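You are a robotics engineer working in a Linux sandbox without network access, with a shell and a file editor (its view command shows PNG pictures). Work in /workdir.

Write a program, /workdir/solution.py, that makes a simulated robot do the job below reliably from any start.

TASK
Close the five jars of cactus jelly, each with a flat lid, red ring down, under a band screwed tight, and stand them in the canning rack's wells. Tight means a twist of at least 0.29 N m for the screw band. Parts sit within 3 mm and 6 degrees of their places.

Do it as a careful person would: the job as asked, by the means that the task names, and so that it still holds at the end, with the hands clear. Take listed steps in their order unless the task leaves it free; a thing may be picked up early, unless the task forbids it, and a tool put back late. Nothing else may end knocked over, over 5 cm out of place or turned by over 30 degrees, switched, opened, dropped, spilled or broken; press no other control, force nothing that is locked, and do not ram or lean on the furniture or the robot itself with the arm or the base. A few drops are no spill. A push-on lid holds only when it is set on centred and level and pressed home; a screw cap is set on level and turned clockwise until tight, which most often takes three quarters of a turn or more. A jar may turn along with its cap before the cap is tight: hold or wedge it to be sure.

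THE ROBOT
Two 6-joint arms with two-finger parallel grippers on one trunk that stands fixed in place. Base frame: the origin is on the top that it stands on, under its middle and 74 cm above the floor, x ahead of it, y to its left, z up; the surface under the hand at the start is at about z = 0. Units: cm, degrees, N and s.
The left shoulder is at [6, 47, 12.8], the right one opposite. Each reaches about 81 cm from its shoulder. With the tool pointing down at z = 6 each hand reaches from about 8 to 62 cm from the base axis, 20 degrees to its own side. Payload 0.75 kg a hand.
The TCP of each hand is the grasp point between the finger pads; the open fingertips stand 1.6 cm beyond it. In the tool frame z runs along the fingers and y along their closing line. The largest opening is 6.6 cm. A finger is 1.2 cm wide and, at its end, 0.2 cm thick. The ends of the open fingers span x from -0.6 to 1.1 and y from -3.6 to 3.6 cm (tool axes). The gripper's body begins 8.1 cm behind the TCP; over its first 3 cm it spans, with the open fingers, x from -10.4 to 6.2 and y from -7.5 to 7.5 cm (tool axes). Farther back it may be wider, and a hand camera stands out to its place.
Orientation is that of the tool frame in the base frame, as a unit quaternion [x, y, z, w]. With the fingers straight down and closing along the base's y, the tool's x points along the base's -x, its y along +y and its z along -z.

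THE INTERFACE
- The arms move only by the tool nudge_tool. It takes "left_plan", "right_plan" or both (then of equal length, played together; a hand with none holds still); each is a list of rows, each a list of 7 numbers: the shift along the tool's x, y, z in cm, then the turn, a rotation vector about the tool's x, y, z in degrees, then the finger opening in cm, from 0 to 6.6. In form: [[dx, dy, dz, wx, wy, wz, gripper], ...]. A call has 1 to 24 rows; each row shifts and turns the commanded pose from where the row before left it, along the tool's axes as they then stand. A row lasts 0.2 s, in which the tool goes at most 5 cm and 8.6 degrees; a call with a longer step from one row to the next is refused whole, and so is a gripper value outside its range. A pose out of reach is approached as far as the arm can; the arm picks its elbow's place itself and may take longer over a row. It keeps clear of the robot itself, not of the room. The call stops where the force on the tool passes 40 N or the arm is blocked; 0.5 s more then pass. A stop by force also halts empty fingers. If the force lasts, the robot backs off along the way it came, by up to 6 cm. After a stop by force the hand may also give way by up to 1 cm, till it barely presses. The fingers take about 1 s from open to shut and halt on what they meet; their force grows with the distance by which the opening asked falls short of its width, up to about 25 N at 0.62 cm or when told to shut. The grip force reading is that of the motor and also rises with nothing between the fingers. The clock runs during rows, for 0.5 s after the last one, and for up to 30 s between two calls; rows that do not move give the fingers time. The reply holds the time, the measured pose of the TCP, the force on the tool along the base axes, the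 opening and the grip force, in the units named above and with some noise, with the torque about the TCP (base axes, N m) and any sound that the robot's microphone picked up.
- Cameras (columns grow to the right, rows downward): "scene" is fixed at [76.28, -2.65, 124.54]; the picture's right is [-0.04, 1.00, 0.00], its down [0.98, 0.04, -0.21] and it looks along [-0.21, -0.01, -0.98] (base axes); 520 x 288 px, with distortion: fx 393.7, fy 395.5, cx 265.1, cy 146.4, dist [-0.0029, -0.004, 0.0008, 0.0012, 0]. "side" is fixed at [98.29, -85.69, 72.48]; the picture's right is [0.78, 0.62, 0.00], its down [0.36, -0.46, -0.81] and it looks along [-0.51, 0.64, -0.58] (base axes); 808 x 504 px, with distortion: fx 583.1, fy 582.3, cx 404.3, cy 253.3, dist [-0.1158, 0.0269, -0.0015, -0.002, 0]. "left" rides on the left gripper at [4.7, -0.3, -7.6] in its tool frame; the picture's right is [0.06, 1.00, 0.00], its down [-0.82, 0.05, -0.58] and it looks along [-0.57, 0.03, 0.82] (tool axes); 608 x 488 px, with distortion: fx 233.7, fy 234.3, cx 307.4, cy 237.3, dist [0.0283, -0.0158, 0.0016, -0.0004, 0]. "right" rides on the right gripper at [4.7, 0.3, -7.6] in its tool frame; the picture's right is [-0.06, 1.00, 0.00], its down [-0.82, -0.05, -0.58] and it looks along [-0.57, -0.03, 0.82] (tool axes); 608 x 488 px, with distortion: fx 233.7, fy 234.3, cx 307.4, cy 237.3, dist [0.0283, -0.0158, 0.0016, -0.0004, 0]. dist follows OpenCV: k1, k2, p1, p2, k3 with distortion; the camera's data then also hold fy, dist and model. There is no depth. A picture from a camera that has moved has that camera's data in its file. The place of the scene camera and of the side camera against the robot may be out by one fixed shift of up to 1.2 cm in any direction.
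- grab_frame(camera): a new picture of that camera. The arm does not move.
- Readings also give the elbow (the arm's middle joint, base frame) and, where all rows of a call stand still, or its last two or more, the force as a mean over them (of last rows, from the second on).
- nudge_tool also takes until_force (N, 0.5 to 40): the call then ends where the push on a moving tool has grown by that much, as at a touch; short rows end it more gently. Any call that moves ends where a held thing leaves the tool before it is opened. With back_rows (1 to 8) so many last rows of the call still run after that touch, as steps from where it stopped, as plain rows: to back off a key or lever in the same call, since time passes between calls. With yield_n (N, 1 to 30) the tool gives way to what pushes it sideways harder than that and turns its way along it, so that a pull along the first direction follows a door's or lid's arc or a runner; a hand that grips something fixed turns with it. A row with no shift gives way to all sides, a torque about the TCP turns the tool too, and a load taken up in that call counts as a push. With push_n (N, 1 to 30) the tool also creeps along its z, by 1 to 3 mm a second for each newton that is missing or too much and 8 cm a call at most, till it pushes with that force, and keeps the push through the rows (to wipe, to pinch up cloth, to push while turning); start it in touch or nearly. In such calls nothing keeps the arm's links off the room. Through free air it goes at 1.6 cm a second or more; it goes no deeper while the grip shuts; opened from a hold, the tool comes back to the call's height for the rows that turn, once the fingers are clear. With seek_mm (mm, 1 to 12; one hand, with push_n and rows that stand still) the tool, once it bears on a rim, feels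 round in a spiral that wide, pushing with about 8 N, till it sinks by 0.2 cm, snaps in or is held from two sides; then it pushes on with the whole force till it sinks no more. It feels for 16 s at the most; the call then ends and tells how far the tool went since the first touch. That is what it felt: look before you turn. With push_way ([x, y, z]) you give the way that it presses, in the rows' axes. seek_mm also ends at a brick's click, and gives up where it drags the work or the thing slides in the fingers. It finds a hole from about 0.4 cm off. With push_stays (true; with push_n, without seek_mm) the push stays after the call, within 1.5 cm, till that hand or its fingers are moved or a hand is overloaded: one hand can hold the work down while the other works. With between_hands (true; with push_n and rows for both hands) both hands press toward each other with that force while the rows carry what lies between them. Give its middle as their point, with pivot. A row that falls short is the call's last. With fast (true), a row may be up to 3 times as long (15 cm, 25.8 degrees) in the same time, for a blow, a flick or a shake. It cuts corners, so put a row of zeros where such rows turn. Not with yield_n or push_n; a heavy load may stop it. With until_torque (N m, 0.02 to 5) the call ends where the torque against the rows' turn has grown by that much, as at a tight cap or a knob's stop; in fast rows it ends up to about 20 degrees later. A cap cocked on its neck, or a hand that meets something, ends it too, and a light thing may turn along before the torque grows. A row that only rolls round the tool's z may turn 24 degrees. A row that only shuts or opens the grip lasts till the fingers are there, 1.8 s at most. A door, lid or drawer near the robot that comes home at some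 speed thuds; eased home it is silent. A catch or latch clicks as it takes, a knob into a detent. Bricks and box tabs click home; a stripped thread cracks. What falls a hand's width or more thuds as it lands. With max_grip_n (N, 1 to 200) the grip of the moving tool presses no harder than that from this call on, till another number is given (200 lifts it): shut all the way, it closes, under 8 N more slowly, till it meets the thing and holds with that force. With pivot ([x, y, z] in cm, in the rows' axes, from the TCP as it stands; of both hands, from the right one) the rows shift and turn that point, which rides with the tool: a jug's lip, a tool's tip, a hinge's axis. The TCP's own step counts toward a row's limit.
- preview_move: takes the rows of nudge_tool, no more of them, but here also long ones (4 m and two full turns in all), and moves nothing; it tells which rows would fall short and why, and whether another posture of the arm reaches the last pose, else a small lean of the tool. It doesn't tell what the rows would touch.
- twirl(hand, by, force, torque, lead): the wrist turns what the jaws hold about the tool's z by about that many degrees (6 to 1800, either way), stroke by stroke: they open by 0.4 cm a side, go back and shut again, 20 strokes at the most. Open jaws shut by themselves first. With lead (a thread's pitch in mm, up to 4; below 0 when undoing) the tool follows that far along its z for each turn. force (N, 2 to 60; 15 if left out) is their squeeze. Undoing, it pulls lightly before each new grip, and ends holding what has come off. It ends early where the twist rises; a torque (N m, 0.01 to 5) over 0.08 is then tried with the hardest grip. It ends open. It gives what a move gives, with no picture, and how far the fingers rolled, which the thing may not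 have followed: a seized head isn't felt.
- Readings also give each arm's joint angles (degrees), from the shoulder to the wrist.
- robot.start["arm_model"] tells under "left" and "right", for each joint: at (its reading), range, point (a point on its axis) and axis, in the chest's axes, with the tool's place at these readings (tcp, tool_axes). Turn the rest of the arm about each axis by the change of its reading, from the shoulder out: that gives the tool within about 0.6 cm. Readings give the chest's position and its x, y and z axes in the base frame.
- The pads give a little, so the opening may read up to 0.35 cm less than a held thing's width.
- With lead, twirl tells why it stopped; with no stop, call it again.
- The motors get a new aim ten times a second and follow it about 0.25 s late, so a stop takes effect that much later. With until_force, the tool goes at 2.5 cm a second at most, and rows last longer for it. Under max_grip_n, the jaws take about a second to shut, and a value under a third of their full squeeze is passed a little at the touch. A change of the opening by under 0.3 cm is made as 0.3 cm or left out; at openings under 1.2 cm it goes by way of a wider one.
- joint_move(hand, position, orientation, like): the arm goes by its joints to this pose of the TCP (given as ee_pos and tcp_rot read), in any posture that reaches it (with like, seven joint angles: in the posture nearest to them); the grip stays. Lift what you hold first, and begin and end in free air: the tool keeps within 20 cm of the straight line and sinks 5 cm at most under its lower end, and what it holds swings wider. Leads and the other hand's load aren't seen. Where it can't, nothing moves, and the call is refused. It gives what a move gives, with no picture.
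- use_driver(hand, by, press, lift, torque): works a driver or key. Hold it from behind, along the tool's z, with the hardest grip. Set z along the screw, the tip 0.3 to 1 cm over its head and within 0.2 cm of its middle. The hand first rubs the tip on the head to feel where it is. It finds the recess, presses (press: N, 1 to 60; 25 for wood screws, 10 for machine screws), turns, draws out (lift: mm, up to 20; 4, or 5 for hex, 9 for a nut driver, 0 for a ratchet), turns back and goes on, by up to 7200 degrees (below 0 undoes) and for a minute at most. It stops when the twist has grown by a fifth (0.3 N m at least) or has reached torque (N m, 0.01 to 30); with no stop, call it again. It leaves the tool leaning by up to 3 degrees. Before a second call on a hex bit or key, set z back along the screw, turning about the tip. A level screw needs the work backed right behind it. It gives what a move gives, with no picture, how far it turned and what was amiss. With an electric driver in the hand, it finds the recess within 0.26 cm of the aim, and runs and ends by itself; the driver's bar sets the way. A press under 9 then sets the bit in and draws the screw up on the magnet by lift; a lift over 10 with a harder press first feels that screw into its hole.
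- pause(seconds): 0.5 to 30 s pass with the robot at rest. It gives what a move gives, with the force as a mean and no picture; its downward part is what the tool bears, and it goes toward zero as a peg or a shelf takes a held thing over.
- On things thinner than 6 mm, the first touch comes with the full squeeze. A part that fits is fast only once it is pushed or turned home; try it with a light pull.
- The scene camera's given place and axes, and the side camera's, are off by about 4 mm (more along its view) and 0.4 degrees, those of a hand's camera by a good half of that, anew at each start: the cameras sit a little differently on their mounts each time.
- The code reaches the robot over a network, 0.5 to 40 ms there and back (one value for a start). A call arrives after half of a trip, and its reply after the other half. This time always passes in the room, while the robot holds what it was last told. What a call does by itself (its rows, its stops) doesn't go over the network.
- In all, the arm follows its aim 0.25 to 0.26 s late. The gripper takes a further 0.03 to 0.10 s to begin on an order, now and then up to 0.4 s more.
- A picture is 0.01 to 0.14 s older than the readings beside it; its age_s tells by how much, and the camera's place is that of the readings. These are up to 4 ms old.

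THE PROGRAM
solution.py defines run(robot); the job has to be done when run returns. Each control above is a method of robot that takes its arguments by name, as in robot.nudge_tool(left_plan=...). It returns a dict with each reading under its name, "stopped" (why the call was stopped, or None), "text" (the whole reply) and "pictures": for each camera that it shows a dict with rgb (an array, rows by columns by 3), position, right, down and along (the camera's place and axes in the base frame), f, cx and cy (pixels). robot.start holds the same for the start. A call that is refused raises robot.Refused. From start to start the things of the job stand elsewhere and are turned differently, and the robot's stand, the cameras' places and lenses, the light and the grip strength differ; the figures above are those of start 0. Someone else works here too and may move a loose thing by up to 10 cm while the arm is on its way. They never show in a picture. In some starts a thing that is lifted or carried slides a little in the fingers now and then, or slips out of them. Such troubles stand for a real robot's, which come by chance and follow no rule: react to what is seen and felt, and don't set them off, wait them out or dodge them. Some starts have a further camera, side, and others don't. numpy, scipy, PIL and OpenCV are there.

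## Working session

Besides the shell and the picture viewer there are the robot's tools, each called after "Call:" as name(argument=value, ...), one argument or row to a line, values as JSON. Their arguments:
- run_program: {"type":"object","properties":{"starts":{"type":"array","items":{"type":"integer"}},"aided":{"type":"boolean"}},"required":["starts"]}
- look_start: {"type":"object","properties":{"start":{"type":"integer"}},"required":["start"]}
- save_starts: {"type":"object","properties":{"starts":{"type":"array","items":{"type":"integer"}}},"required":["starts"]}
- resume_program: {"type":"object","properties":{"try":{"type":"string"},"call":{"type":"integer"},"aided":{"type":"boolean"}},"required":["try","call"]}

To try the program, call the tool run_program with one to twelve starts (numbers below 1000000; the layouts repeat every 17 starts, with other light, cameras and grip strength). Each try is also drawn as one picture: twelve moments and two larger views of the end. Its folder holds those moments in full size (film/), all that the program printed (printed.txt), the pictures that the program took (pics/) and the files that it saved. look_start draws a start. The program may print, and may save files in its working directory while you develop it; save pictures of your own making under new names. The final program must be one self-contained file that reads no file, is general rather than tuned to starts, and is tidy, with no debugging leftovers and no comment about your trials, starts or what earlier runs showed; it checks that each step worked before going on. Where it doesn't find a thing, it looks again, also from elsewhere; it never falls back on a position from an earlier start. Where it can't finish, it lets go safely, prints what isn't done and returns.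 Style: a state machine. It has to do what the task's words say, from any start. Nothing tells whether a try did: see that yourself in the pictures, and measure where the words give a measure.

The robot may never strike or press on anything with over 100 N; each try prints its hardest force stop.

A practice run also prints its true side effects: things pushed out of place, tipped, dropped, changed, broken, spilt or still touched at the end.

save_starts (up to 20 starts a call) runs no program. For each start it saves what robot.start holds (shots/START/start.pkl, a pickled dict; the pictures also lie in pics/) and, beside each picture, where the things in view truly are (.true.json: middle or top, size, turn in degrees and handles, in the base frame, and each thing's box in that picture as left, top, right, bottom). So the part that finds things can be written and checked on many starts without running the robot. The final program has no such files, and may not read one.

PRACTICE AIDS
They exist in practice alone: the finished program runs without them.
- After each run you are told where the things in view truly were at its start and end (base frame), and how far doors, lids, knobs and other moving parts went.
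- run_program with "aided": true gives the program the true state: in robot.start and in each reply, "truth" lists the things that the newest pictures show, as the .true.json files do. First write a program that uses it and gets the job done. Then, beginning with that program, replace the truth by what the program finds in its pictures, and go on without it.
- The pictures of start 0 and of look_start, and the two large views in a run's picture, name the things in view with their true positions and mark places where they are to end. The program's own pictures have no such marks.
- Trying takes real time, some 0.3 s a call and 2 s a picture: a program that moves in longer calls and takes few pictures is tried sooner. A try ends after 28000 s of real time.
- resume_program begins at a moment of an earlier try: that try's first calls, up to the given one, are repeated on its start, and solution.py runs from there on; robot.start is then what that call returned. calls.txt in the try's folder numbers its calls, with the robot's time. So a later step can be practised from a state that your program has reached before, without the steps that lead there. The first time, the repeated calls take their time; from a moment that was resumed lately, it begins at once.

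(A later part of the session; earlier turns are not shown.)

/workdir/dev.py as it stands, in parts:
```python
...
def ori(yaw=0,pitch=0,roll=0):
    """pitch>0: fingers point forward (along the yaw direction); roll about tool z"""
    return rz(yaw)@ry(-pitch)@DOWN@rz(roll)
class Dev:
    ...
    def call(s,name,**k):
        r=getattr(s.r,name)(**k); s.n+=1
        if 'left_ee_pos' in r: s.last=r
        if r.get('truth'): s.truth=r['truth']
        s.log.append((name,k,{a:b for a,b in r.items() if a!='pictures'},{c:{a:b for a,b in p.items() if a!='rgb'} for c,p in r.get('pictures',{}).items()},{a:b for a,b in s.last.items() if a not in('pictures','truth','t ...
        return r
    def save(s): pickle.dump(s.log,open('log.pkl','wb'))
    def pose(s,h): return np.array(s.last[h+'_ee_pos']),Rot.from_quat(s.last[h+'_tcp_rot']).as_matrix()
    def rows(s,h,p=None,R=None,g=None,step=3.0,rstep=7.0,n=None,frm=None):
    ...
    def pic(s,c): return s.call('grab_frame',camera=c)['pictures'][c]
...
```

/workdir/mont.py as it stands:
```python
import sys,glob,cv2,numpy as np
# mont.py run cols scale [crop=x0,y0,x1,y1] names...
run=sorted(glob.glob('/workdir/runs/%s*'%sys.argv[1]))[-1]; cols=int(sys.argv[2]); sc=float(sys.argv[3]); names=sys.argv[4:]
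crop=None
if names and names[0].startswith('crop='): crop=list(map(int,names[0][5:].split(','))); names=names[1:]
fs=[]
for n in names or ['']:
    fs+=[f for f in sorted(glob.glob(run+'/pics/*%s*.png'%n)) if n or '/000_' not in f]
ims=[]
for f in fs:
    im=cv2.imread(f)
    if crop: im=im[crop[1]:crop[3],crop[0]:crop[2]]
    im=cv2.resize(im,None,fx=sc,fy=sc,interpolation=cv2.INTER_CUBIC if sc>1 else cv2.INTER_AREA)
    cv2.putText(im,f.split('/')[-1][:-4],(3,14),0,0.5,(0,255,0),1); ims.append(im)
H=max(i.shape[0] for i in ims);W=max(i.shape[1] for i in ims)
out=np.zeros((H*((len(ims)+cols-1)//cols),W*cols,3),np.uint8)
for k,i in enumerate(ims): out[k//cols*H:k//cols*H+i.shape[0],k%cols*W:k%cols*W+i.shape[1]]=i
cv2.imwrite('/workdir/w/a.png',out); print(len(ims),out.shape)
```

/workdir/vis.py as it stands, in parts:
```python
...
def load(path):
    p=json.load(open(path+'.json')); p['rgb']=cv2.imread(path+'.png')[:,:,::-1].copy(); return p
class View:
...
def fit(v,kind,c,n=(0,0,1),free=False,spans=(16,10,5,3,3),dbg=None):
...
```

```bash
cd /workdir; cat runs/004*/printed.txt | head -40;  python3 mont.py 004 4 1.5 crop=170,60,450,320
```

```text
6 see lid [48.09 22.48  2.89] [0. 0. 1.] (84, 86) in tool [-0.02 -0.01  2.25]
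9  l p [48.07 22.51  4.88] z [-0.  0. -1.] F [2.3, -0.9, -0.4] T [-0.06, -0.08, 0.06] w 6.6 0.1 
10 see lid [48.09 22.48  2.88] [-0.  0.  1.] (83, 85) in tool [-0.02 -0.04  2.  ]
11  l p [48.14 22.41  4.83] z [ 0. -0. -1.] F [2.5, -2.0, 0.6] T [0.13, 0.07, 0.02] w 6.6 0.1 
12  l p [48.17 22.37  4.59] z [ 0.01 -0.01 -1.  ] F [2.4, -2.3, 3.3] T [0.08, 0.07, 0.06] w 6.6 0.1 
13  l p [48.16 22.39  4.31] z [ 0.01 -0.01 -1.  ] F [1.5, -0.7, 3.1] T [0.07, 0.08, 0.03] w 6.6 0.1 
14 see lid [48.05 22.48  2.87] [0. 0. 1.] (69, 78) in tool [0.13 0.1  1.44]
    flat lid [48.2, 22.3, 2.4] yaw 89.0 tilt 0 
15 shut l p [48.1  22.41  4.21] z [ 0.01 -0.01 -1.  ] F [-1.0, 0.7, 3.3] T [0.05, 0.02, 0.06] w 0.0 19.4 
16 see lid [48.12 22.32  3.01] [ 0. -0.  1.] (27, 53) in tool [-0.01 -0.08  1.2 ]
    flat lid [48.3, 21.3, 2.4] yaw 90.0 tilt 0 
17 lift l p [47.65 22.67  4.57] z [-0.02  0.01 -1.  ] F [-0.7, 0.1, -3.2] T [0.01, -0.07, 0.03] w 0.0 18.9 
18 see lid [48.   22.42  5.75] [ 0. -0.  1.] (22, 49) in tool [-0.32 -0.24 -1.19]
    flat lid [48.2, 21.4, 2.4] yaw 90.0 tilt 0 
24 see jar [ 45.52 -31.3   10.62] [ 0. -0.  1.] (61, 90) in tool [0.32 0.12 2.66]
27  r p [ 45.33 -31.34  12.35] z [-0.01 -0.01 -1.  ] F [4.8, 0.8, -1.2] T [0.07, -0.06, 0.04] w 6.6 0.1 
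28 see jar [ 45.59 -31.31  10.51] [ 0. -0.  1.] (60, 90) in tool [-0.28  0.04  1.83]
29  r p [ 45.42 -31.26  12.24] z [-0.   -0.01 -1.  ] F [6.7, 2.0, 0.9] T [0.04, 0.08, 0.02] w 6.6 0.1 
30  r p [ 45.44 -31.21  12.1 ] z [ 0.   -0.01 -1.  ] F [6.1, 2.2, 6.0] T [-0.17, 0.11, 0.02] w 6.6 0.0 
31  r p [ 45.43 -31.22  12.09] z [ 0.01 -0.   -1.  ] F [3.5, 1.4, 10.3] T [-0.4, 0.14, -0.02] w 6.6 0.1 
32 see jar [ 45.62 -31.35  10.52] [ 0. -0.  1.] (53, 90) in tool [-0.17 -0.13  1.57]
    jelly jar [45.8, -31.3, 5.8] yaw 0.0 tilt 0 
33 shut r p [ 45.28 -30.16  12.41] z [ 0.03  0.02 -1.  ] F [-2.5, 2.4, 5.8] T [0.13, -0.24, 0.05] w 0.48 25.5 
34 see jar [ 46.21 -32.62   7.99] [0. 0. 1.] (16, 34) in tool [-0.75 -2.55  4.4 ]
    jelly jar [45.7, -32.4, 6.3] yaw -10.0 tilt 11 
35 lift r p [ 44.94 -31.17  13.66] z [-0.02 -0.01 -1.  ] F [-4.7, -2.7, -7.4] T [0.17, -0.05, 0.0] w 0.36 25.4 
36 see jar [ 46.06 -31.54  10.02] [-0. -0.  1.] (10, 22) in tool [-1.2  -0.34  3.62]
    jelly jar [44.8, -34.3, 8.0] yaw -12.0 tilt 3 
37 wait r p [ 45.02 -31.13  13.82] z [-0.02 -0.01 -1.  ] F [-2.0, -0.3, -5.3] T [0.19, -0.02, -0.03] w 0.36 25.3 
38 see jar [ 46.12 -31.68   9.91] [-0.  0.  1.] (10, 20) in tool [-1.18 -0.53  3.89]
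    jelly jar [44.9, -34.2, 8.1] yaw -12.0 tilt 3 
40 down r p [ 45.39 -31.08  11.6 ] z [ 0.01 -0.   -1.  ] F [2.2, 0.5, 1.3] T [0.05, 0.0, 0.08] w 6.57 0.2 
41  r p [ 45.52 -31.03  11.44] z [ 0.01 -0.   -1.  ] F [-0.4, 0.0, 5.3] T [-0.16, 0.14, 0.02] w 6.57 0.2 
42  r p [ 45.51 -31.02  11.42] z [ 0.02 -0.   -1.  ] F [-0.7, 0.4, 16.5] T [-0.59, 0.39, -0.07] w 6.6 0.9 
43  r p [ 45.5  -31.02  11.43] z [ 0.03 -0.   -1.  ] F [-2.1, 0.3, 21.6] T [-0.81, 0.45, -0.14] w 6.6 0.1 
44  r p [ 45.5  -31.02  11.42] z [ 0.03 -0.   -1.  ] F [-5.4, -1.5, 31.9] T [-1.21, 0.66, -0.26] w 6.6 0.1 
45  r p [ 45.5  -31.02  11.42] z [ 0.04  0.   -1.  ] F [-7.1, 0.0, 39.4] T [-1.48, 0.83, -0.38] w 6.6 0.9 
    jelly jar [45.6, -34.0, 5.8] yaw -9.0 tilt 0 
  stopped: stopped in row 1 (right hand): the force on the tool passed its limit at 44 N (the readings are from after the stop); the commanded pose is now the measured one
47 shut r p [ 45.75 -31.75  11.62] z [ 0.05 -0.   -1.  ] F [-3.7, -1.0, 0.2] T [-0.02, -0.05, -0.02] w 5.79 0.5 
13 (1560, 1680, 3)
```

View /workdir/w/a.png

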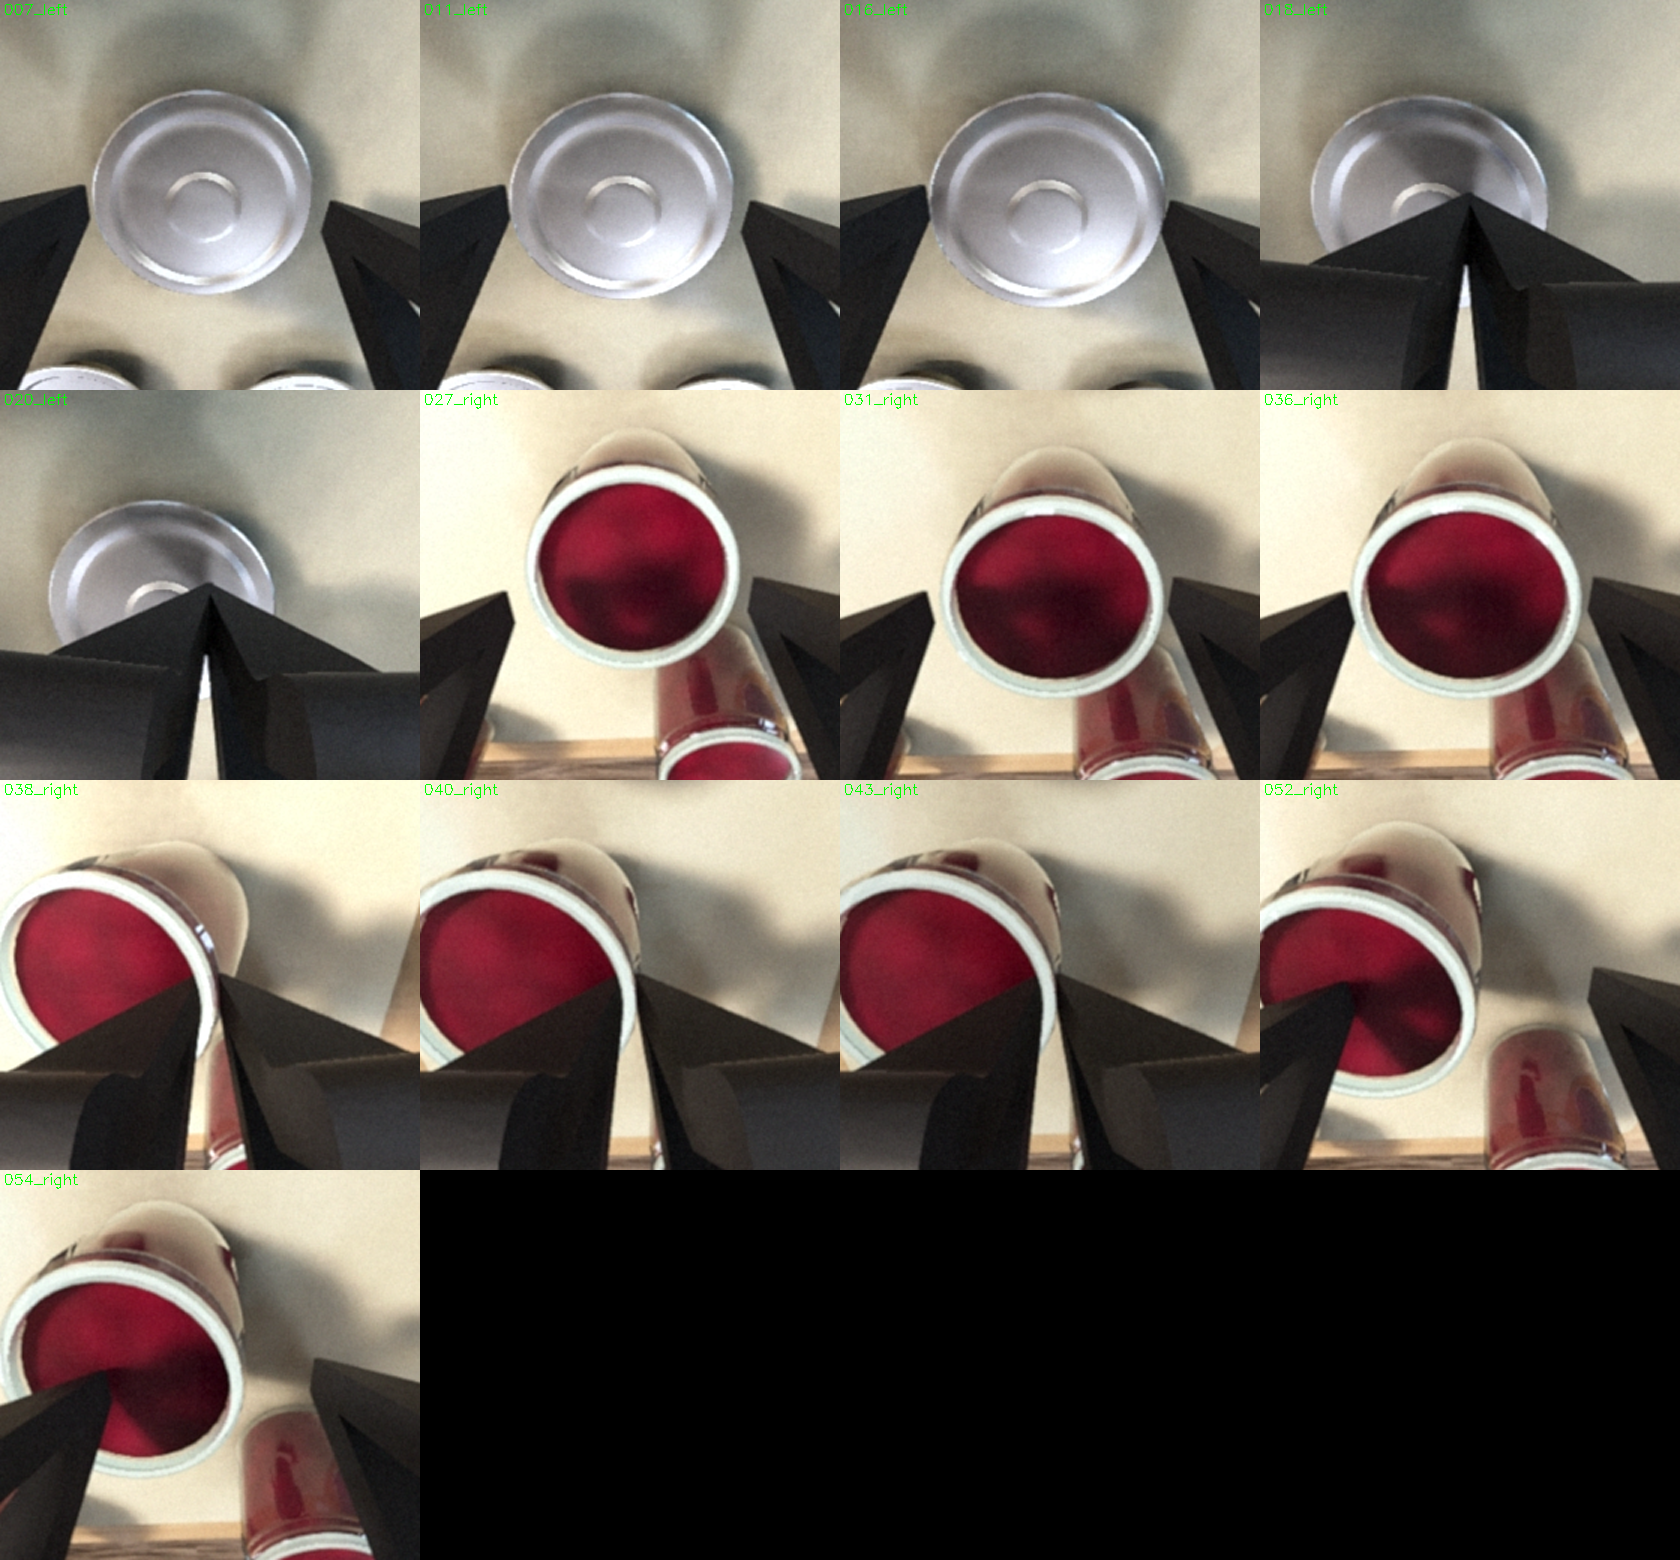

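```bash
cd /workdir; cat > kin.py <<'EOF'
import numpy as np
from scipy.spatial.transform import Rotation as Rot
J6=[0,1,3,4,5,6]
def rot(ax,deg):
    a=np.radians(deg); x,y,z=ax; K=np.array([[0,-z,y],[z,0,-x],[-y,x,0]]); return np.eye(3)+np.sin(a)*K+(1-np.cos(a))*K@K
class Kin:
    def __init__(s,start,h):
        m=start['arm_model'][h]; s.h=h; A=np.array(start['chest axes']).T; o=np.array(start['chest position'])
        s.at=np.array(m['at'])[J6]; s.lim=np.array(m['range'])[J6]
        s.pt=np.array(m['point'])[J6]@A.T+o; ax=np.array(m['axis'])[J6]@A.T; s.ax=ax/np.linalg.norm(ax,axis=1)[:,None]
        s.tcp=A@m['tcp']+o; u,_,v=np.linalg.svd(A@np.array(m['tool_axes']).T); s.R0=u@v
    def chain(s,q):
        R=np.eye(3); t=np.zeros(3); P=[];X=[]
        for i in range(6):
            P.append(R@s.pt[i]+t); X.append(R@s.ax[i]); Q=rot(s.ax[i],q[i]-s.at[i]); t=t+R@(s.pt[i]-Q@s.pt[i]); R=R@Q
        return R@s.tcp+t,R@s.R0,np.array(P),np.array(X)
    def fk(s,q): return s.chain(q)[:2]
    def jac(s,q):
        p,R,P,X=s.chain(q); return p,R,np.vstack([np.cross(X,p-P).T*np.pi/180,X.T])
    def ik(s,p,R,q,it=30):
        q=np.array(q,float)
        for _ in range(it):
            a,B,J=s.jac(q); e=np.r_[p-a,Rot.from_matrix(R@B.T).as_rotvec(degrees=True)]
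            if np.abs(e).max()<1e-4: break
            dq=np.linalg.solve(J.T@J+1e-5*np.eye(6),J.T@e); q+=dq*min(1,20/np.abs(dq).max())
        return q,np.abs(e).max()
    def meas(s,r):
        q=np.array(r[s.h+'_joint angles'])[J6]; p=np.array(r[s.h+'_ee_pos']); R=Rot.from_quat(r[s.h+'_tcp_rot']).as_matrix(); el=np.array(r[s.h+'_elbow']); q0=q.copy()
        for _ in range(2):
            a,B,P,X=s.chain(q); J=s.jac(q)[2]; Je=np.zeros((3,6)); Je[:,:2]=np.cross(X[:2],P[2]-P[:2]).T*np.pi/180
            e=np.r_[(p-a)/.01,Rot.from_matrix(R@B.T).as_rotvec(degrees=True)/.04,(el-P[2])/.015,(q0-q)/.04]
            q=q+np.linalg.lstsq(np.vstack([J[:3]/.01,J[3:]/.04,Je/.015,np.eye(6)/.04]),e,rcond=None)[0]
        return q
EOF
cat > an1.py <<'EOF'
import pickle,sys,glob
from kin import *
np.set_printoptions(precision=2,suppress=True,linewidth=170,formatter={'float':lambda x:'%6.2f'%x})
st=pickle.load(open('shots/0/start.pkl','rb'))
L=pickle.load(open(glob.glob('runs/%s*/log.pkl'%sys.argv[1])[0],'rb'))
for h in sys.argv[2:]:
    K=Kin(st,h); p=np.array(st[h+'_ee_pos']); R=Rot.from_quat(st[h+'_tcp_rot']).as_matrix(); qp=K.meas(st); qcp=qp
    for i,(n,k,r,pi,l) in enumerate(L):
        if n=='nudge_tool' and h+'_plan' in k:
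            for row in k[h+'_plan']:
                p=p+R@row[:3]; R=R@Rot.from_rotvec(row[3:6],degrees=True).as_matrix()
            q=K.meas(r); qc,e=K.ik(p,R,q)
            print('%3d'%(i+1),'dcmd',qc-qcp,'dq',q-qp,'err',qc-q,'fk %.2f'%np.linalg.norm(K.fk(q)[0]-r[h+'_ee_pos'])); qp=q; qcp=qc
EOF
python3 an1.py 004 left right | head -34; python3 an1.py 003 left
```

```text
  1 dcmd [ -9.33  24.55 -10.32   0.02 -15.38  -8.99] dq [ -9.05  24.34 -10.13   0.01 -14.96  -8.49] err [ -0.28   0.21  -0.19   0.02  -0.42  -0.50] fk 0.00
  2 dcmd [ -0.28   0.20  -0.18   0.03  -0.43  -0.52] dq [ -0.37   0.17  -0.15   0.30  -0.70  -0.95] err [ -0.19   0.24  -0.22  -0.26  -0.15  -0.07] fk 0.01
  3 dcmd [  0.09   2.96   5.31  -0.36  -7.94   0.55] dq [  0.02   2.92   4.51  -0.20  -7.62   0.02] err [ -0.13   0.28   0.58  -0.42  -0.47   0.45] fk 0.01
  4 dcmd [  0.09  -0.04   0.94  -0.13  -0.43   0.48] dq [ -0.02   0.09   1.16  -0.18  -0.87   0.61] err [ -0.02   0.15   0.37  -0.37  -0.03   0.33] fk 0.00
  5 dcmd [  0.10  -0.11  -0.23   0.06   0.44  -0.15] dq [ -0.03   0.04   0.06   0.07   0.48   0.03] err [  0.11  -0.01   0.08  -0.37  -0.07   0.15] fk 0.02
  7 dcmd [ -0.03  -0.34   0.69   0.07  -0.92  -0.40] dq [  0.02  -0.01   0.23  -0.09  -0.73  -0.30] err [  0.06  -0.34   0.53  -0.22  -0.25   0.05] fk 0.02
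  8 dcmd [ -0.06  -0.24   0.29   0.17  -0.01  -0.11] dq [ -0.00  -0.04   0.34   0.01  -0.12  -0.00] err [  0.01  -0.54   0.48  -0.06  -0.14  -0.06] fk 0.01
  9 dcmd [ -0.05  -0.29   0.08   0.15   0.00  -0.10] dq [ -0.01  -0.00   0.00   0.02   0.10  -0.01] err [ -0.03  -0.83   0.55   0.07  -0.24  -0.16] fk 0.01
 11 dcmd [  0.00   0.36   0.39   0.00  -0.76   0.00] dq [  0.00  -0.04   0.15   0.16  -0.54   0.03] err [ -0.03  -0.42   0.80  -0.09  -0.46  -0.19] fk 0.01
 12 dcmd [ -0.00   0.37   0.39   0.00  -0.76  -0.00] dq [ -0.02   0.05   0.42   0.10  -0.80  -0.03] err [ -0.01  -0.11   0.76  -0.19  -0.42  -0.16] fk 0.01
 13 dcmd [ -0.00   0.37   0.38   0.00  -0.75  -0.00] dq [  0.00   0.07   0.46  -0.04  -0.68   0.01] err [ -0.02   0.19   0.68  -0.16  -0.49  -0.17] fk 0.01
 15 dcmd [ -0.00   0.00  -0.00   0.00   0.00  -0.00] dq [  0.00   0.06   0.08   0.03  -0.00  -0.00] err [ -0.02   0.13   0.60  -0.19  -0.49  -0.16] fk 0.01
 17 dcmd [  0.01  -1.42  -1.63  -0.00   3.05   0.01] dq [ -0.01  -0.01  -0.71   0.05   2.57  -0.01] err [ -0.00  -1.28  -0.33  -0.23  -0.01  -0.14] fk 0.01
 19 dcmd [-30.51  -2.24   3.64  -0.07  -2.47 -30.04] dq [-30.61  -2.71   4.23   0.31  -2.43 -29.91] err [  0.10   0.47  -0.58  -0.37  -0.04  -0.13] fk 0.01
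 20 dcmd [  0.11   0.58  -0.75  -0.34  -0.06  -0.23] dq [  0.01   0.57  -0.80   0.00   0.12  -0.47] err [  0.20   0.48  -0.53  -0.71  -0.22   0.11] fk 0.01
 21 dcmd [ -0.02   1.59  11.63  -0.36 -13.46   0.26] dq [  0.05   1.71  10.39  -0.23 -13.30  -0.04] err [  0.12   0.37   0.71  -0.85  -0.38   0.41] fk 0.00
 22 dcmd [  0.03  -0.12   1.27  -0.09  -0.13   0.30] dq [ -0.02  -0.00   1.25  -0.22  -0.27   0.23] err [  0.17   0.25   0.73  -0.72  -0.24   0.48] fk 0.01
 23 dcmd [  0.05  -0.09  -0.02   0.15   0.18   0.01] dq [ -0.02   0.02   0.04  -0.03   0.15   0.26] err [  0.24   0.14   0.66  -0.53  -0.21   0.23] fk 0.01
 25 dcmd [  0.22  -0.39   1.47   0.17  -1.28  -0.04] dq [  0.01  -0.00   1.15   0.33  -0.88  -0.09] err [  0.45  -0.24   0.99  -0.69  -0.61   0.28] fk 0.01
 26 dcmd [  0.23  -0.36   0.29  -0.18  -0.35   0.04] dq [  0.07  -0.01   0.71   0.02  -0.91  -0.03] err [  0.61  -0.59   0.58  -0.89  -0.05   0.35] fk 0.01
 27 dcmd [  0.16  -0.31  -0.47  -0.20   0.62   0.08] dq [  0.29   0.00  -0.00  -0.41   0.51   0.02] err [  0.48  -0.91   0.11  -0.67   0.06   0.40] fk 0.01
 29 dcmd [ -0.01   0.26   0.62  -0.00  -0.87   0.01] dq [  0.08  -0.08   0.33  -0.05  -0.77  -0.01] err [  0.39  -0.57   0.39  -0.62  -0.04   0.42] fk 0.01
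 30 dcmd [ -0.01   0.26   0.61  -0.00  -0.87   0.01] dq [  0.11  -0.04   0.35  -0.15  -0.60   0.13] err [  0.27  -0.28   0.66  -0.48  -0.31   0.30] fk 0.01
 31 dcmd [ -0.01   0.27   0.60  -0.00  -0.87   0.01] dq [  0.01  -0.32   0.50  -0.06  -0.67   0.01] err [  0.26   0.31   0.75  -0.43  -0.51   0.29] fk 0.02
 33 dcmd [ -0.00  -0.00   0.00   0.00  -0.00  -0.00] dq [  1.07  -0.56   0.20   0.76  -1.03  -0.03] err [ -0.81   0.88   0.55  -1.19   0.52   0.32] fk 0.01
 35 dcmd [  0.08  -1.22  -4.13   0.02   5.35  -0.00] dq [ -0.94   0.22  -2.81  -0.33   5.89   0.09] err [  0.21  -0.57  -0.77  -0.83  -0.02   0.23] fk 0.01
 39 dcmd [ -0.06   1.53   3.68  -0.02  -5.21   0.02] dq [ -0.00   0.74   2.79   0.05  -4.85  -0.06] err [  0.15   0.23   0.12  -0.91  -0.38   0.31] fk 0.01
 40 dcmd [  0.00   0.00  -0.00   0.00   0.00   0.00] dq [  0.01   0.01   0.15  -0.34  -0.48   0.05] err [  0.13   0.21  -0.03  -0.56   0.10   0.26] fk 0.02
 41 dcmd [ -0.01   0.34   0.70  -0.01  -1.04   0.01] dq [  0.03   0.12   0.17  -0.05  -0.69   0.02] err [  0.10   0.43   0.50  -0.52  -0.25   0.25] fk 0.01
 42 dcmd [ -0.01   0.35   0.69  -0.01  -1.04   0.01] dq [  0.12  -0.16   0.29  -0.25  -0.39   0.26] err [ -0.03   0.94   0.91  -0.27  -0.89   0.01] fk 0.00
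 43 dcmd [ -0.00   0.36   0.68  -0.01  -1.04   0.01] dq [  0.03  -0.33   0.44  -0.06  -0.54   0.07] err [ -0.06   1.63   1.14  -0.22  -1.39  -0.05] fk 0.02
 44 dcmd [ -0.00   0.37   0.66  -0.01  -1.03   0.01] dq [  0.08  -0.23   0.38  -0.17  -0.56   0.17] err [ -0.14   2.23   1.42  -0.06  -1.86  -0.21] fk 0.01
 45 dcmd [ -0.00   0.38   0.65  -0.01  -1.03   0.02] dq [ -0.01  -0.23   0.32  -0.02  -0.44   0.06] err [ -0.13   2.84   1.75  -0.05  -2.45  -0.25] fk 0.02
 47 dcmd [ -0.00  -0.00   0.00   0.00  -0.00  -0.00] dq [ -0.93  -0.27   0.03  -0.23   0.02  -0.18] err [  0.80   3.11   1.72   0.18  -2.48  -0.06] fk 0.01
  1 dcmd [ -9.33  24.03 -12.17   0.02 -13.01  -8.99] dq [ -9.15  23.84 -12.08   0.18 -12.33  -8.60] err [ -0.17   0.19  -0.10  -0.15  -0.67  -0.39] fk 0.01
  2 dcmd [ -0.20   0.17  -0.07  -0.09  -0.71  -0.42] dq [ -0.11   0.15   0.01  -0.12  -0.92  -0.58] err [ -0.27   0.20  -0.18  -0.12  -0.47  -0.23] fk 0.01
  4 dcmd [ -0.08   2.77   6.08  -0.05  -8.70   0.18] dq [ -0.19   2.53   5.54   0.00  -9.03  -0.09] err [ -0.16   0.45   0.37  -0.17  -0.13   0.04] fk 0.01
  5 dcmd [  0.10   0.19   0.63   0.03   0.36   0.21] dq [  0.02   0.29   0.69   0.13   0.18  -0.01] err [ -0.07   0.35   0.31  -0.27   0.05   0.26] fk 0.01
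  7 dcmd [ -0.37 -12.79  29.89 -46.46 -45.59  36.76] dq [ -0.14 -11.68  30.16 -46.07 -45.37  36.87] err [ -0.30  -0.76   0.04  -0.66  -0.17   0.16] fk 0.00
  8 dcmd [ -0.20  -1.08  -0.20  -0.48  -0.40   0.10] dq [ -0.41  -1.13   0.16  -0.62  -0.79   0.08] err [ -0.08  -0.72  -0.31  -0.52   0.22   0.18] fk 0.01
 10 dcmd [-13.63 -20.04   6.22  46.85  42.26 -51.05] dq [-13.67 -20.18   5.65  46.72  42.11 -50.95] err [ -0.05  -0.58   0.26  -0.38   0.37   0.08] fk 0.01
 11 dcmd [ -0.03   0.21   0.48  -0.17   0.42  -0.08] dq [ -0.00  -0.18   0.67   0.03   0.18  -0.12] err [ -0.08  -0.18   0.07  -0.57   0.61   0.11] fk 0.01
 12 dcmd [ -0.09   5.10   5.82  -0.31 -10.50   0.14] dq [ -0.09   4.50   5.67  -0.08 -10.12   0.02] err [ -0.08   0.42   0.22  -0.80   0.23   0.23] fk 0.01
 13 dcmd [  0.07   0.74   0.01  -0.15  -0.35   0.04] dq [  0.01   0.71   0.16  -0.03  -0.37   0.01] err [ -0.02   0.44   0.07  -0.92   0.25   0.26] fk 0.02
 15 dcmd [ -9.45 -12.10  18.90  -9.86 -36.70  -1.30] dq [ -9.20 -11.24  18.57  -8.71 -36.08  -1.93] err [ -0.27  -0.41   0.41  -2.07  -0.38   0.89] fk 0.02
 16 dcmd [ -0.10  -0.66   0.42  -0.73  -0.75   0.44] dq [ -0.12  -0.76   0.55  -0.80  -1.01   0.01] err [ -0.25  -0.31   0.28  -2.00  -0.12   1.32] fk 0.01
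```

```bash
cd /workdir; cat > solution.py <<'EOF'
import sys; sys.path.insert(0,'/workdir')
from dev import *
from kin import *
def run(robot):
    d=Dev(robot); H=('left','right')
    K={h:Kin(robot.start,h) for h in H}; C={h:d.pose(h) for h in H}; Q={h:K[h].meas(d.last) for h in H}; out=[]
    def go(T,wait=0):
        n=max(len(d.rows(h,*T[h],frm=C[h])) for h in H)
        d.call('nudge_tool',**{h+'_plan':d.rows(h,*T[h],frm=C[h],n=n)+[[0,0,0,0,0,0,6.6]]*wait for h in H})
        for h in H: C[h]=T[h]; Q[h]=K[h].ik(*T[h],Q[h])[0]
        out.append([[Q[h],K[h].meas(d.last)] for h in H])
    for T in ({'left':(np.array([42,30,22.]),ori(-20)),'right':(np.array([42,-35,22.]),ori(20))},{'left':(np.array([62,20,10.]),ori(-25,40)),'right':(np.array([55,-8,16.]),ori(40,55))}):
        go(T); Q0=dict(Q)
        for a in [0,0,*np.arange(.3,1.81,.3),*np.arange(1.5,-1.81,-.3),*np.arange(-1.5,1.21,.3),1.2,1.2,-1.2,1.2,-1.2,1.2]:
            go({h:K[h].fk(Q0[h]+a*np.array([1,1,-1,1,1,1])) for h in H})
    np.save('id.npy',np.array(out)); d.save()
EOF
cat > plot.py <<'EOF'
import numpy as np, cv2
def panel(curves,w=280,h=240,title='',xl=None,yl=None):
    im=np.full((h,w,3),255,np.uint8); A=np.vstack([np.c_[x,y] for x,y in curves]); lo=A.min(0); hi=A.max(0)
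    if xl: lo[0],hi[0]=xl
    if yl: lo[1],hi[1]=yl
    f=lambda x,y:np.c_[(np.asarray(x)-lo[0])/(hi[0]-lo[0]+1e-9)*(w-20)+10,h-10-(np.asarray(y)-lo[1])/(hi[1]-lo[1]+1e-9)*(h-30)].astype(np.int32)
    cv2.polylines(im,[f([lo[0],hi[0]],[0,0])],False,(200,200,200))
    for (x,y),c in zip(curves,[(255,0,0),(0,0,255),(0,150,0),(0,150,200),(200,0,200),(0,0,0)]*9):
        P=f(x,y); cv2.polylines(im,[P],False,c)
        for p in P: cv2.circle(im,tuple(map(int,p)),1,c,-1)
    cv2.putText(im,'%s y%.2f..%.2f'%(title,lo[1],hi[1]),(2,12),0,.4,(0,0,0)); cv2.rectangle(im,(0,0),(w-1,h-1),(0,0,0)); return im
EOF
```

```text
(no output)
```

Call:
run_program(
  starts=[1,2],
)

```text
start 1: the program ran to its end; ended at 58 s after 74 calls; force stops 0; side effects: none; picture: runs/005_start1/film.png
truly, at the start (base frame, cm): canning rack middle [51.0, -10.0, 1.9], turned 90.0 degrees; jelly jar middle [47.8, -53.2, 5.8], turned 123.0 degrees; flat lid middle [63.2, 10.9, 2.4], turned 89.0 degrees; jelly jar middle [63.3, -47.1, 5.8], turned 151.0 degrees; flat lid middle [63.4, 21.3, 2.4], turned 89.0 degrees; jelly jar middle [51.7, -39.6, 5.8], turned 93.0 degrees; flat lid middle [63.6, 31.7, 2.4], turned 89.0 degrees; jelly jar middle [37.9, -53.9, 5.8], turned -5.0 degrees; flat lid middle [63.8, 42.1, 2.4], turned 89.0 degrees; jelly jar middle [36.1, -38.5, 5.8], turned 103.0 degrees; flat lid middle [52.3, 16.4, 2.4], turned 89.0 degrees; screw band middle [39.3, 8.8, 1.8], turned 162.0 degrees; screw band middle [36.3, 21.0, 1.8], turned -144.0 degrees; screw band middle [41.6, 32.2, 1.8], turned 89.0 degrees; screw band middle [42.0, 47.5, 1.7], turned -160.0 degrees; screw band middle [52.7, 37.2, 1.8], turned 89.0 degrees
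truly, at the end (base frame, cm): canning rack middle [51.0, -10.0, 1.9], turned 90.0 degrees; jelly jar middle [47.8, -53.2, 5.8], turned 123.0 degrees; flat lid middle [63.2, 10.9, 2.4], turned 89.0 degrees; jelly jar middle [63.3, -47.1, 5.8], turned 151.0 degrees; flat lid middle [63.4, 21.3, 2.4], turned 89.0 degrees; jelly jar middle [51.7, -39.6, 5.8], turned 93.0 degrees; flat lid middle [63.6, 31.7, 2.4], turned 89.0 degrees; jelly jar middle [37.9, -53.9, 5.8], turned -5.0 degrees; flat lid middle [63.8, 42.1, 2.4], turned 89.0 degrees; jelly jar middle [36.1, -38.5, 5.8], turned 103.0 degrees; flat lid middle [52.3, 16.4, 2.4], turned 89.0 degrees; screw band middle [39.3, 8.8, 1.8], turned 162.0 degrees; screw band middle [36.3, 21.0, 1.8], turned -144.0 degrees; screw band middle [41.6, 32.2, 1.8], turned 89.0 degrees; screw band middle [42.0, 47.5, 1.7], turned -160.0 degrees; screw band middle [52.7, 37.2, 1.8], turned 89.0 degrees

start 2: the program ran to its end; ended at 59 s after 74 calls; force stops 0; side effects: none; picture: runs/005_start2/film.png
truly, at the start (base frame, cm): canning rack middle [55.5, -9.0, 1.9], turned 93.0 degrees; jelly jar middle [68.1, -48.8, 5.8], turned -105.0 degrees; flat lid middle [65.7, 12.2, 2.4], turned 93.0 degrees; jelly jar middle [58.4, -34.9, 5.8], turned 167.0 degrees; flat lid middle [65.2, 22.6, 2.4], turned 93.0 degrees; jelly jar middle [40.2, -53.3, 5.8], turned 61.0 degrees; flat lid middle [64.7, 33.0, 2.4], turned 93.0 degrees; jelly jar middle [39.1, -41.6, 5.8], turned -70.0 degrees; flat lid middle [64.2, 43.4, 2.4], turned 93.0 degrees; jelly jar middle [46.8, -31.1, 5.8], turned -178.0 degrees; flat lid middle [54.5, 16.9, 2.4], turned 93.0 degrees; screw band middle [43.7, 11.2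, 1.8], turned 93.0 degrees; screw band middle [43.0, 26.4, 1.8], turned 92.0 degrees; screw band middle [52.9, 26.4, 1.8], turned -67.0 degrees; screw band middle [39.0, 43.7, 1.8], turned -158.0 degrees; screw band middle [53.5, 37.7, 1.8], turned 93.0 degrees
truly, at the end (base frame, cm): canning rack middle [55.5, -9.0, 1.9], turned 93.0 degrees; jelly jar middle [68.1, -48.8, 5.8], turned -105.0 degrees; flat lid middle [65.7, 12.2, 2.4], turned 93.0 degrees; jelly jar middle [58.4, -34.9, 5.8], turned 167.0 degrees; flat lid middle [65.2, 22.6, 2.4], turned 93.0 degrees; jelly jar middle [40.2, -53.3, 5.8], turned 61.0 degrees; flat lid middle [64.7, 33.0, 2.4], turned 93.0 degrees; jelly jar middle [39.1, -41.6, 5.8], turned -70.0 degrees; flat lid middle [64.2, 43.4, 2.4], turned 93.0 degrees; jelly jar middle [46.8, -31.1, 5.8], turned -178.0 degrees; flat lid middle [54.5, 16.9, 2.4], turned 93.0 degrees; screw band middle [43.7, 11.2, 1.8], turned 93.0 degrees; screw band middle [43.0, 26.4, 1.8], turned 92.0 degrees; screw band middle [52.9, 26.4, 1.8], turned -67.0 degrees; screw band middle [39.0, 43.7, 1.8], turned -158.0 degrees; screw band middle [53.5, 37.7, 1.8], turned 93.0 degrees
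```

```bash
cd /workdir; python3 -c "
from plot import *
import glob
D=[np.load(f) for f in sorted(glob.glob('runs/00[56]*/id.npy'))]; n=len(D[0])//2
rows=[]
for seg in (0,1):
  for h in (0,1):
    rows.append(np.hstack([panel([(d[seg*n:seg*n+n,h,0,j]-d[seg*n,h,0,j],d[seg*n:seg*n+n,h,0,j]-d[seg*n:seg*n+n,h,1,j]) for d in D],title='s%d h%d j%d'%(seg,h,j),yl=(-1.5,1.5)) for j in range(6)]))
cv2.imwrite('w/a.png',np.vstack(rows))
"
```

```text
(no output)
```

View /workdir/w/a.png

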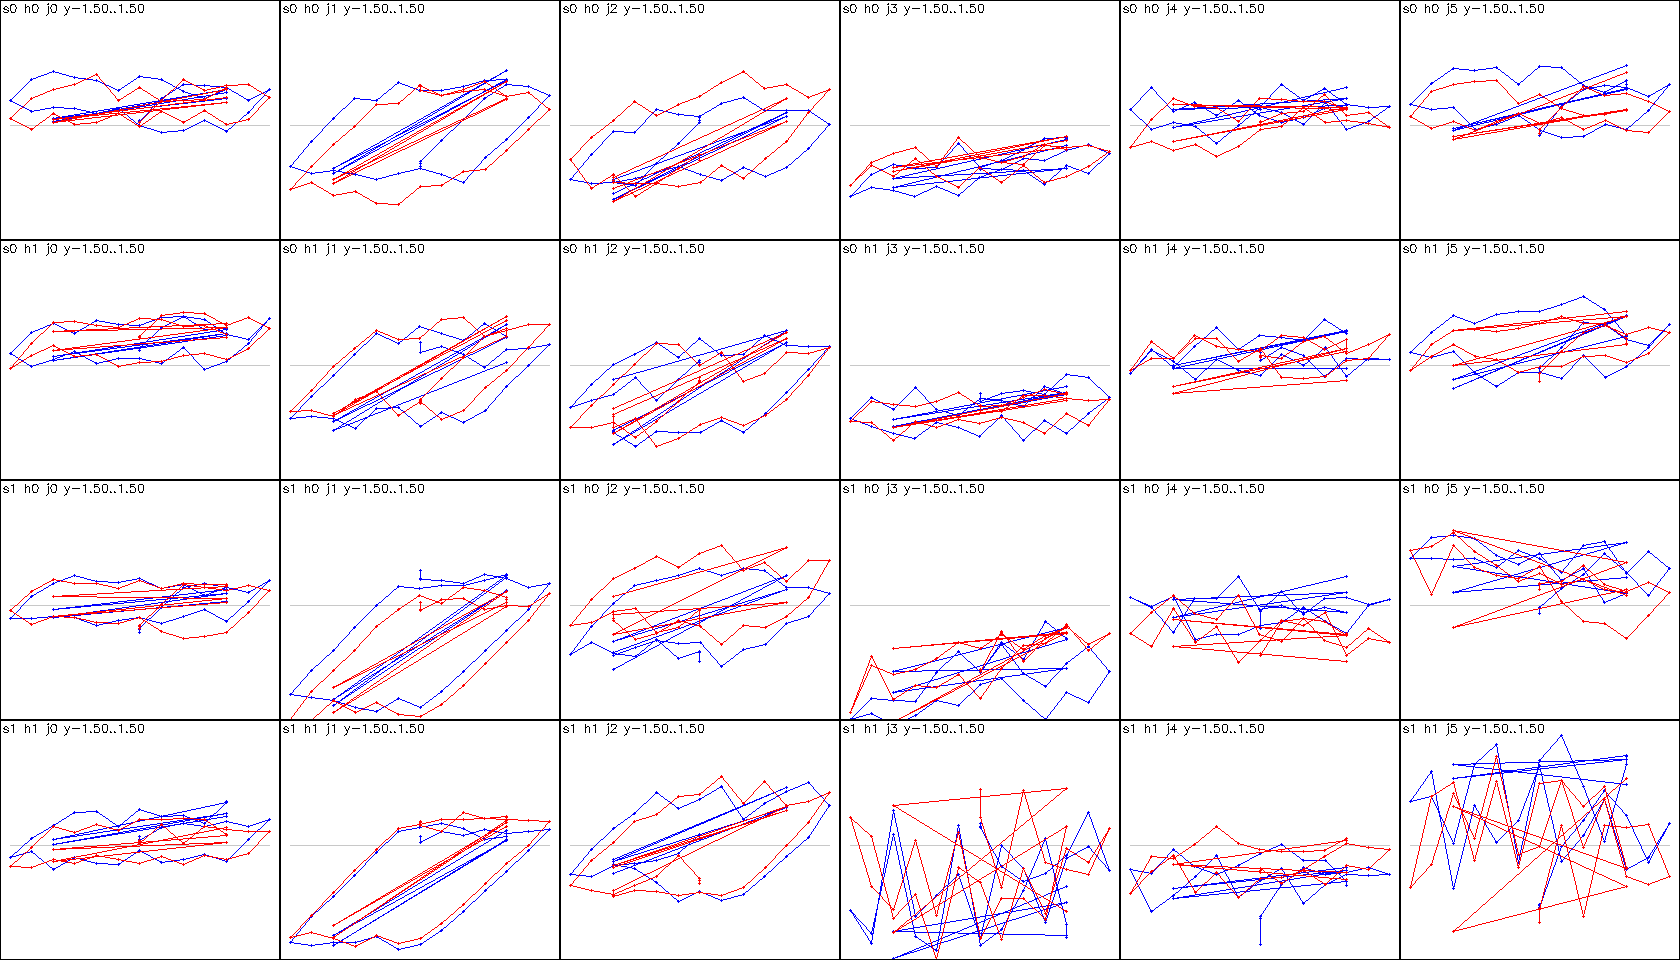

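```bash
cd /workdir; cat > ctl.py <<'EOF'
from dev import *
from kin import *
import vis
BAND=np.array([.25,.65,.45,.1,.1,.33])
def rv(R): return Rot.from_matrix(R).as_rotvec(degrees=True)
def unrv(w): return Rot.from_rotvec(w,degrees=True).as_matrix()
class Arm:
    def __init__(s,d,h):
        s.d=d; s.h=h
        st=d.r.start if 'arm_model' in d.r.start else pickle.load(open('/workdir/shots/0/start.pkl','rb'))
        s.k=Kin(st,h); s.sync(); s.sh=s.k.pt[1]
    @property
    def q(s): return s.k.meas(s.d.last)
    @property
    def pose(s): return s.k.fk(s.q)
    def sync(s): s.cmd=s.pose; s.bias=np.zeros(6); s.qc=s.q
    def az(s,p): return np.degrees(np.arctan2(p[1]-s.sh[1],p[0]-s.sh[0]))
    def ori(s,p,pitch=0,roll=0): return ori(s.az(p),pitch,roll)
    def send(s,poses,**k):
        rows=[]; p0,R0=s.cmd
        for p,R in poses:
            w=rv(R0.T@R); n=int(max(1,np.ceil(np.linalg.norm(p-p0)/4.9),np.ceil(np.linalg.norm(w)/8.5)))
            for i in range(n):
                rows.append([float(x) for x in (*((R0@unrv(w*i/n)).T@(p-p0)/n),*(w/n),s.d.grip[s.h])])
            p0,R0=p,R
        s.cmd=(p0,R0)
        for i in range(0,len(rows),24):
            r=s.d.call('nudge_tool',**{s.h+'_plan':rows[i:i+24]},**k)
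            short=[v for a,v in r.items() if 'reach' in a or 'short' in a]
            if r['stopped'] or short:
                print('  !',r['stopped'],short); s.sync(); return False
        return True
    def track(s,qs,learn=True,**k):
        q0=s.q; Q=np.vstack([q0,qs]); dq=np.diff(Q,axis=0); n=len(dq)
        sg=np.clip(dq*n/.06,-1,1)
        cmds=Q[1:]+s.bias+BAND*sg
        first=[q0+s.bias+BAND*sg[0]] if n>1 else []
        ok=s.send([s.k.fk(c) for c in [*first,*cmds]],**k)
        if ok:
            s.qc=cmds[-1]; q=s.q; e=Q[-1]-q
            if learn:
                act=abs(sg[-1])>.9
                s.bias+=np.where(act,np.where(abs(e)>.25,.8,.5)*e,0)
        return ok
    def line(s,p,R,step=3.,rstep=7.):
        p0,R0=s.pose; w=rv(R0.T@R); n=int(max(1,np.ceil(np.linalg.norm(p-p0)/step),np.ceil(np.linalg.norm(w)/rstep)))
        q=s.q; out=[]
        for i in range(1,n+1):
            q,e=s.k.ik(p0+(p-p0)*i/n,R0@unrv(w*i/n),q); out.append(q)
            if e>.05: print('  ik short',e)
        return np.array(out)
    def go(s,p=None,R=None,step=3.,rstep=7.,tol=None,g=None,**k):
        p=s.pose[0] if p is None else np.array(p,float); R=s.pose[1] if R is None else R
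        if g is not None: s.d.grip[s.h]=g
        ok=s.track(s.line(p,R,step,rstep),**k)
        s.aim=(p,R)
        if tol and ok: s.settle(p,R,tol)
        return ok
    def settle(s,p,R,tol=.06,tries=5,log=None):
        for i in range(tries):
            q=s.q; a,B,J=s.k.jac(q); e=np.r_[p-a,rv(R@B.T)]
            if log is not None: log.append(np.linalg.norm(e[:3]))
            if np.linalg.norm(e[:3])<tol and np.linalg.norm(e[3:])<1: return True
            W=np.r_[[1/.03]*3,[1/.4]*3]; noise=np.array([.08,.08,.08,.08,.08,.08]); best=None
            for m in range(16):
                use=np.array([m&1,m&2,m&4,1,1,m&8])>0
                A=J[:,use]*W[:,None]; x=np.linalg.solve(A.T@A+.3*np.eye(use.sum()),A.T@(e*W))
                c=np.sum((A@x-e*W)**2)+np.sum((A*noise[use])**2)+.3*x@x
                if best is None or c<best[0]: best=(c,use,x)
            dq=np.zeros(6); dq[best[1]]=best[2]
            if not s.track([q+dq]): return False
        if log is not None: log.append(np.linalg.norm(p-s.pose[0]))
        return False
    def by(s,dp,**k): return s.go(s.aim[0]+np.array(dp),s.aim[1],**k)
    def fingers(s,g,**k):
        r=s.d.fingers(s.h,g,**k)
        if r['stopped']: s.sync()
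    def show(s,tag=''): s.d.show(s.h,tag)
    def see(s,kind,c,n=(0,0,1),free=True,**k):
        v=vis.View(s.d.pic(s.h)); o=vis.fit(v,kind,c,n,free=False,**k); o=vis.fit(v,kind,o[0],n,free=free,spans=(5,3,3)); p,R=s.pose
        print(s.d.n,'see',kind,o[0],o[1],o[2:4],'in tool',R.T@(o[0]-p)); return o[0],o[1]
EOF
cat > solution.py <<'EOF'
import sys; sys.path.insert(0,'/workdir')
from ctl import *
def run(robot):
    d=Dev(robot); L=Arm(d,'left'); R=Arm(d,'right'); rng=np.random.default_rng(0)
    d.pic('scene')
    L.go([40,30,22],L.ori([40,30]))
    for p,t,r in [((45,28,18),0,0),((45,28,18),0,70),((45,28,18),0,140),((45,28,18),0,-70),((45,28,18),0,-140),((45,28,18),0,0),((45,28,10),0,0),((45,28,12),25,0),((56,24,9),30,0),((60,16,8),40,0),((56,40,9),20,0),((38,42,10),0,0),((38,16,10),0,0),((38,16,15),0,0),((48,28,15),0,0)]:
        p=np.array(p,float); O=L.ori(p,t,r)
        if abs(r-getattr(L,'r',0))>170: L.go(p,L.ori(p,t,0))
        L.r=r
        L.go(p,O); log=[]; L.settle(p,O,log=log); print(np.array(log)); d.pic('left')
    R.go([40,-35,24],R.ori([40,-35]))
    for p,t,r in [((48,-40,22),0,0),((48,-40,22),0,70),((48,-40,22),0,-70),((48,-40,22),0,0),((48,-40,22),20,0),((48,-40,20),35,0),((54,-40,18),10,0),((45,-25,20),0,0),((45,-14,16),20,0),((48,-12,12),40,0)]:
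        p=np.array(p,float); O=R.ori(p,t,r)
        R.go(p,O); log=[]; R.settle(p,O,log=log); print(np.array(log)); d.pic('right')
    d.save()
EOF
```

```text
(no output)
```

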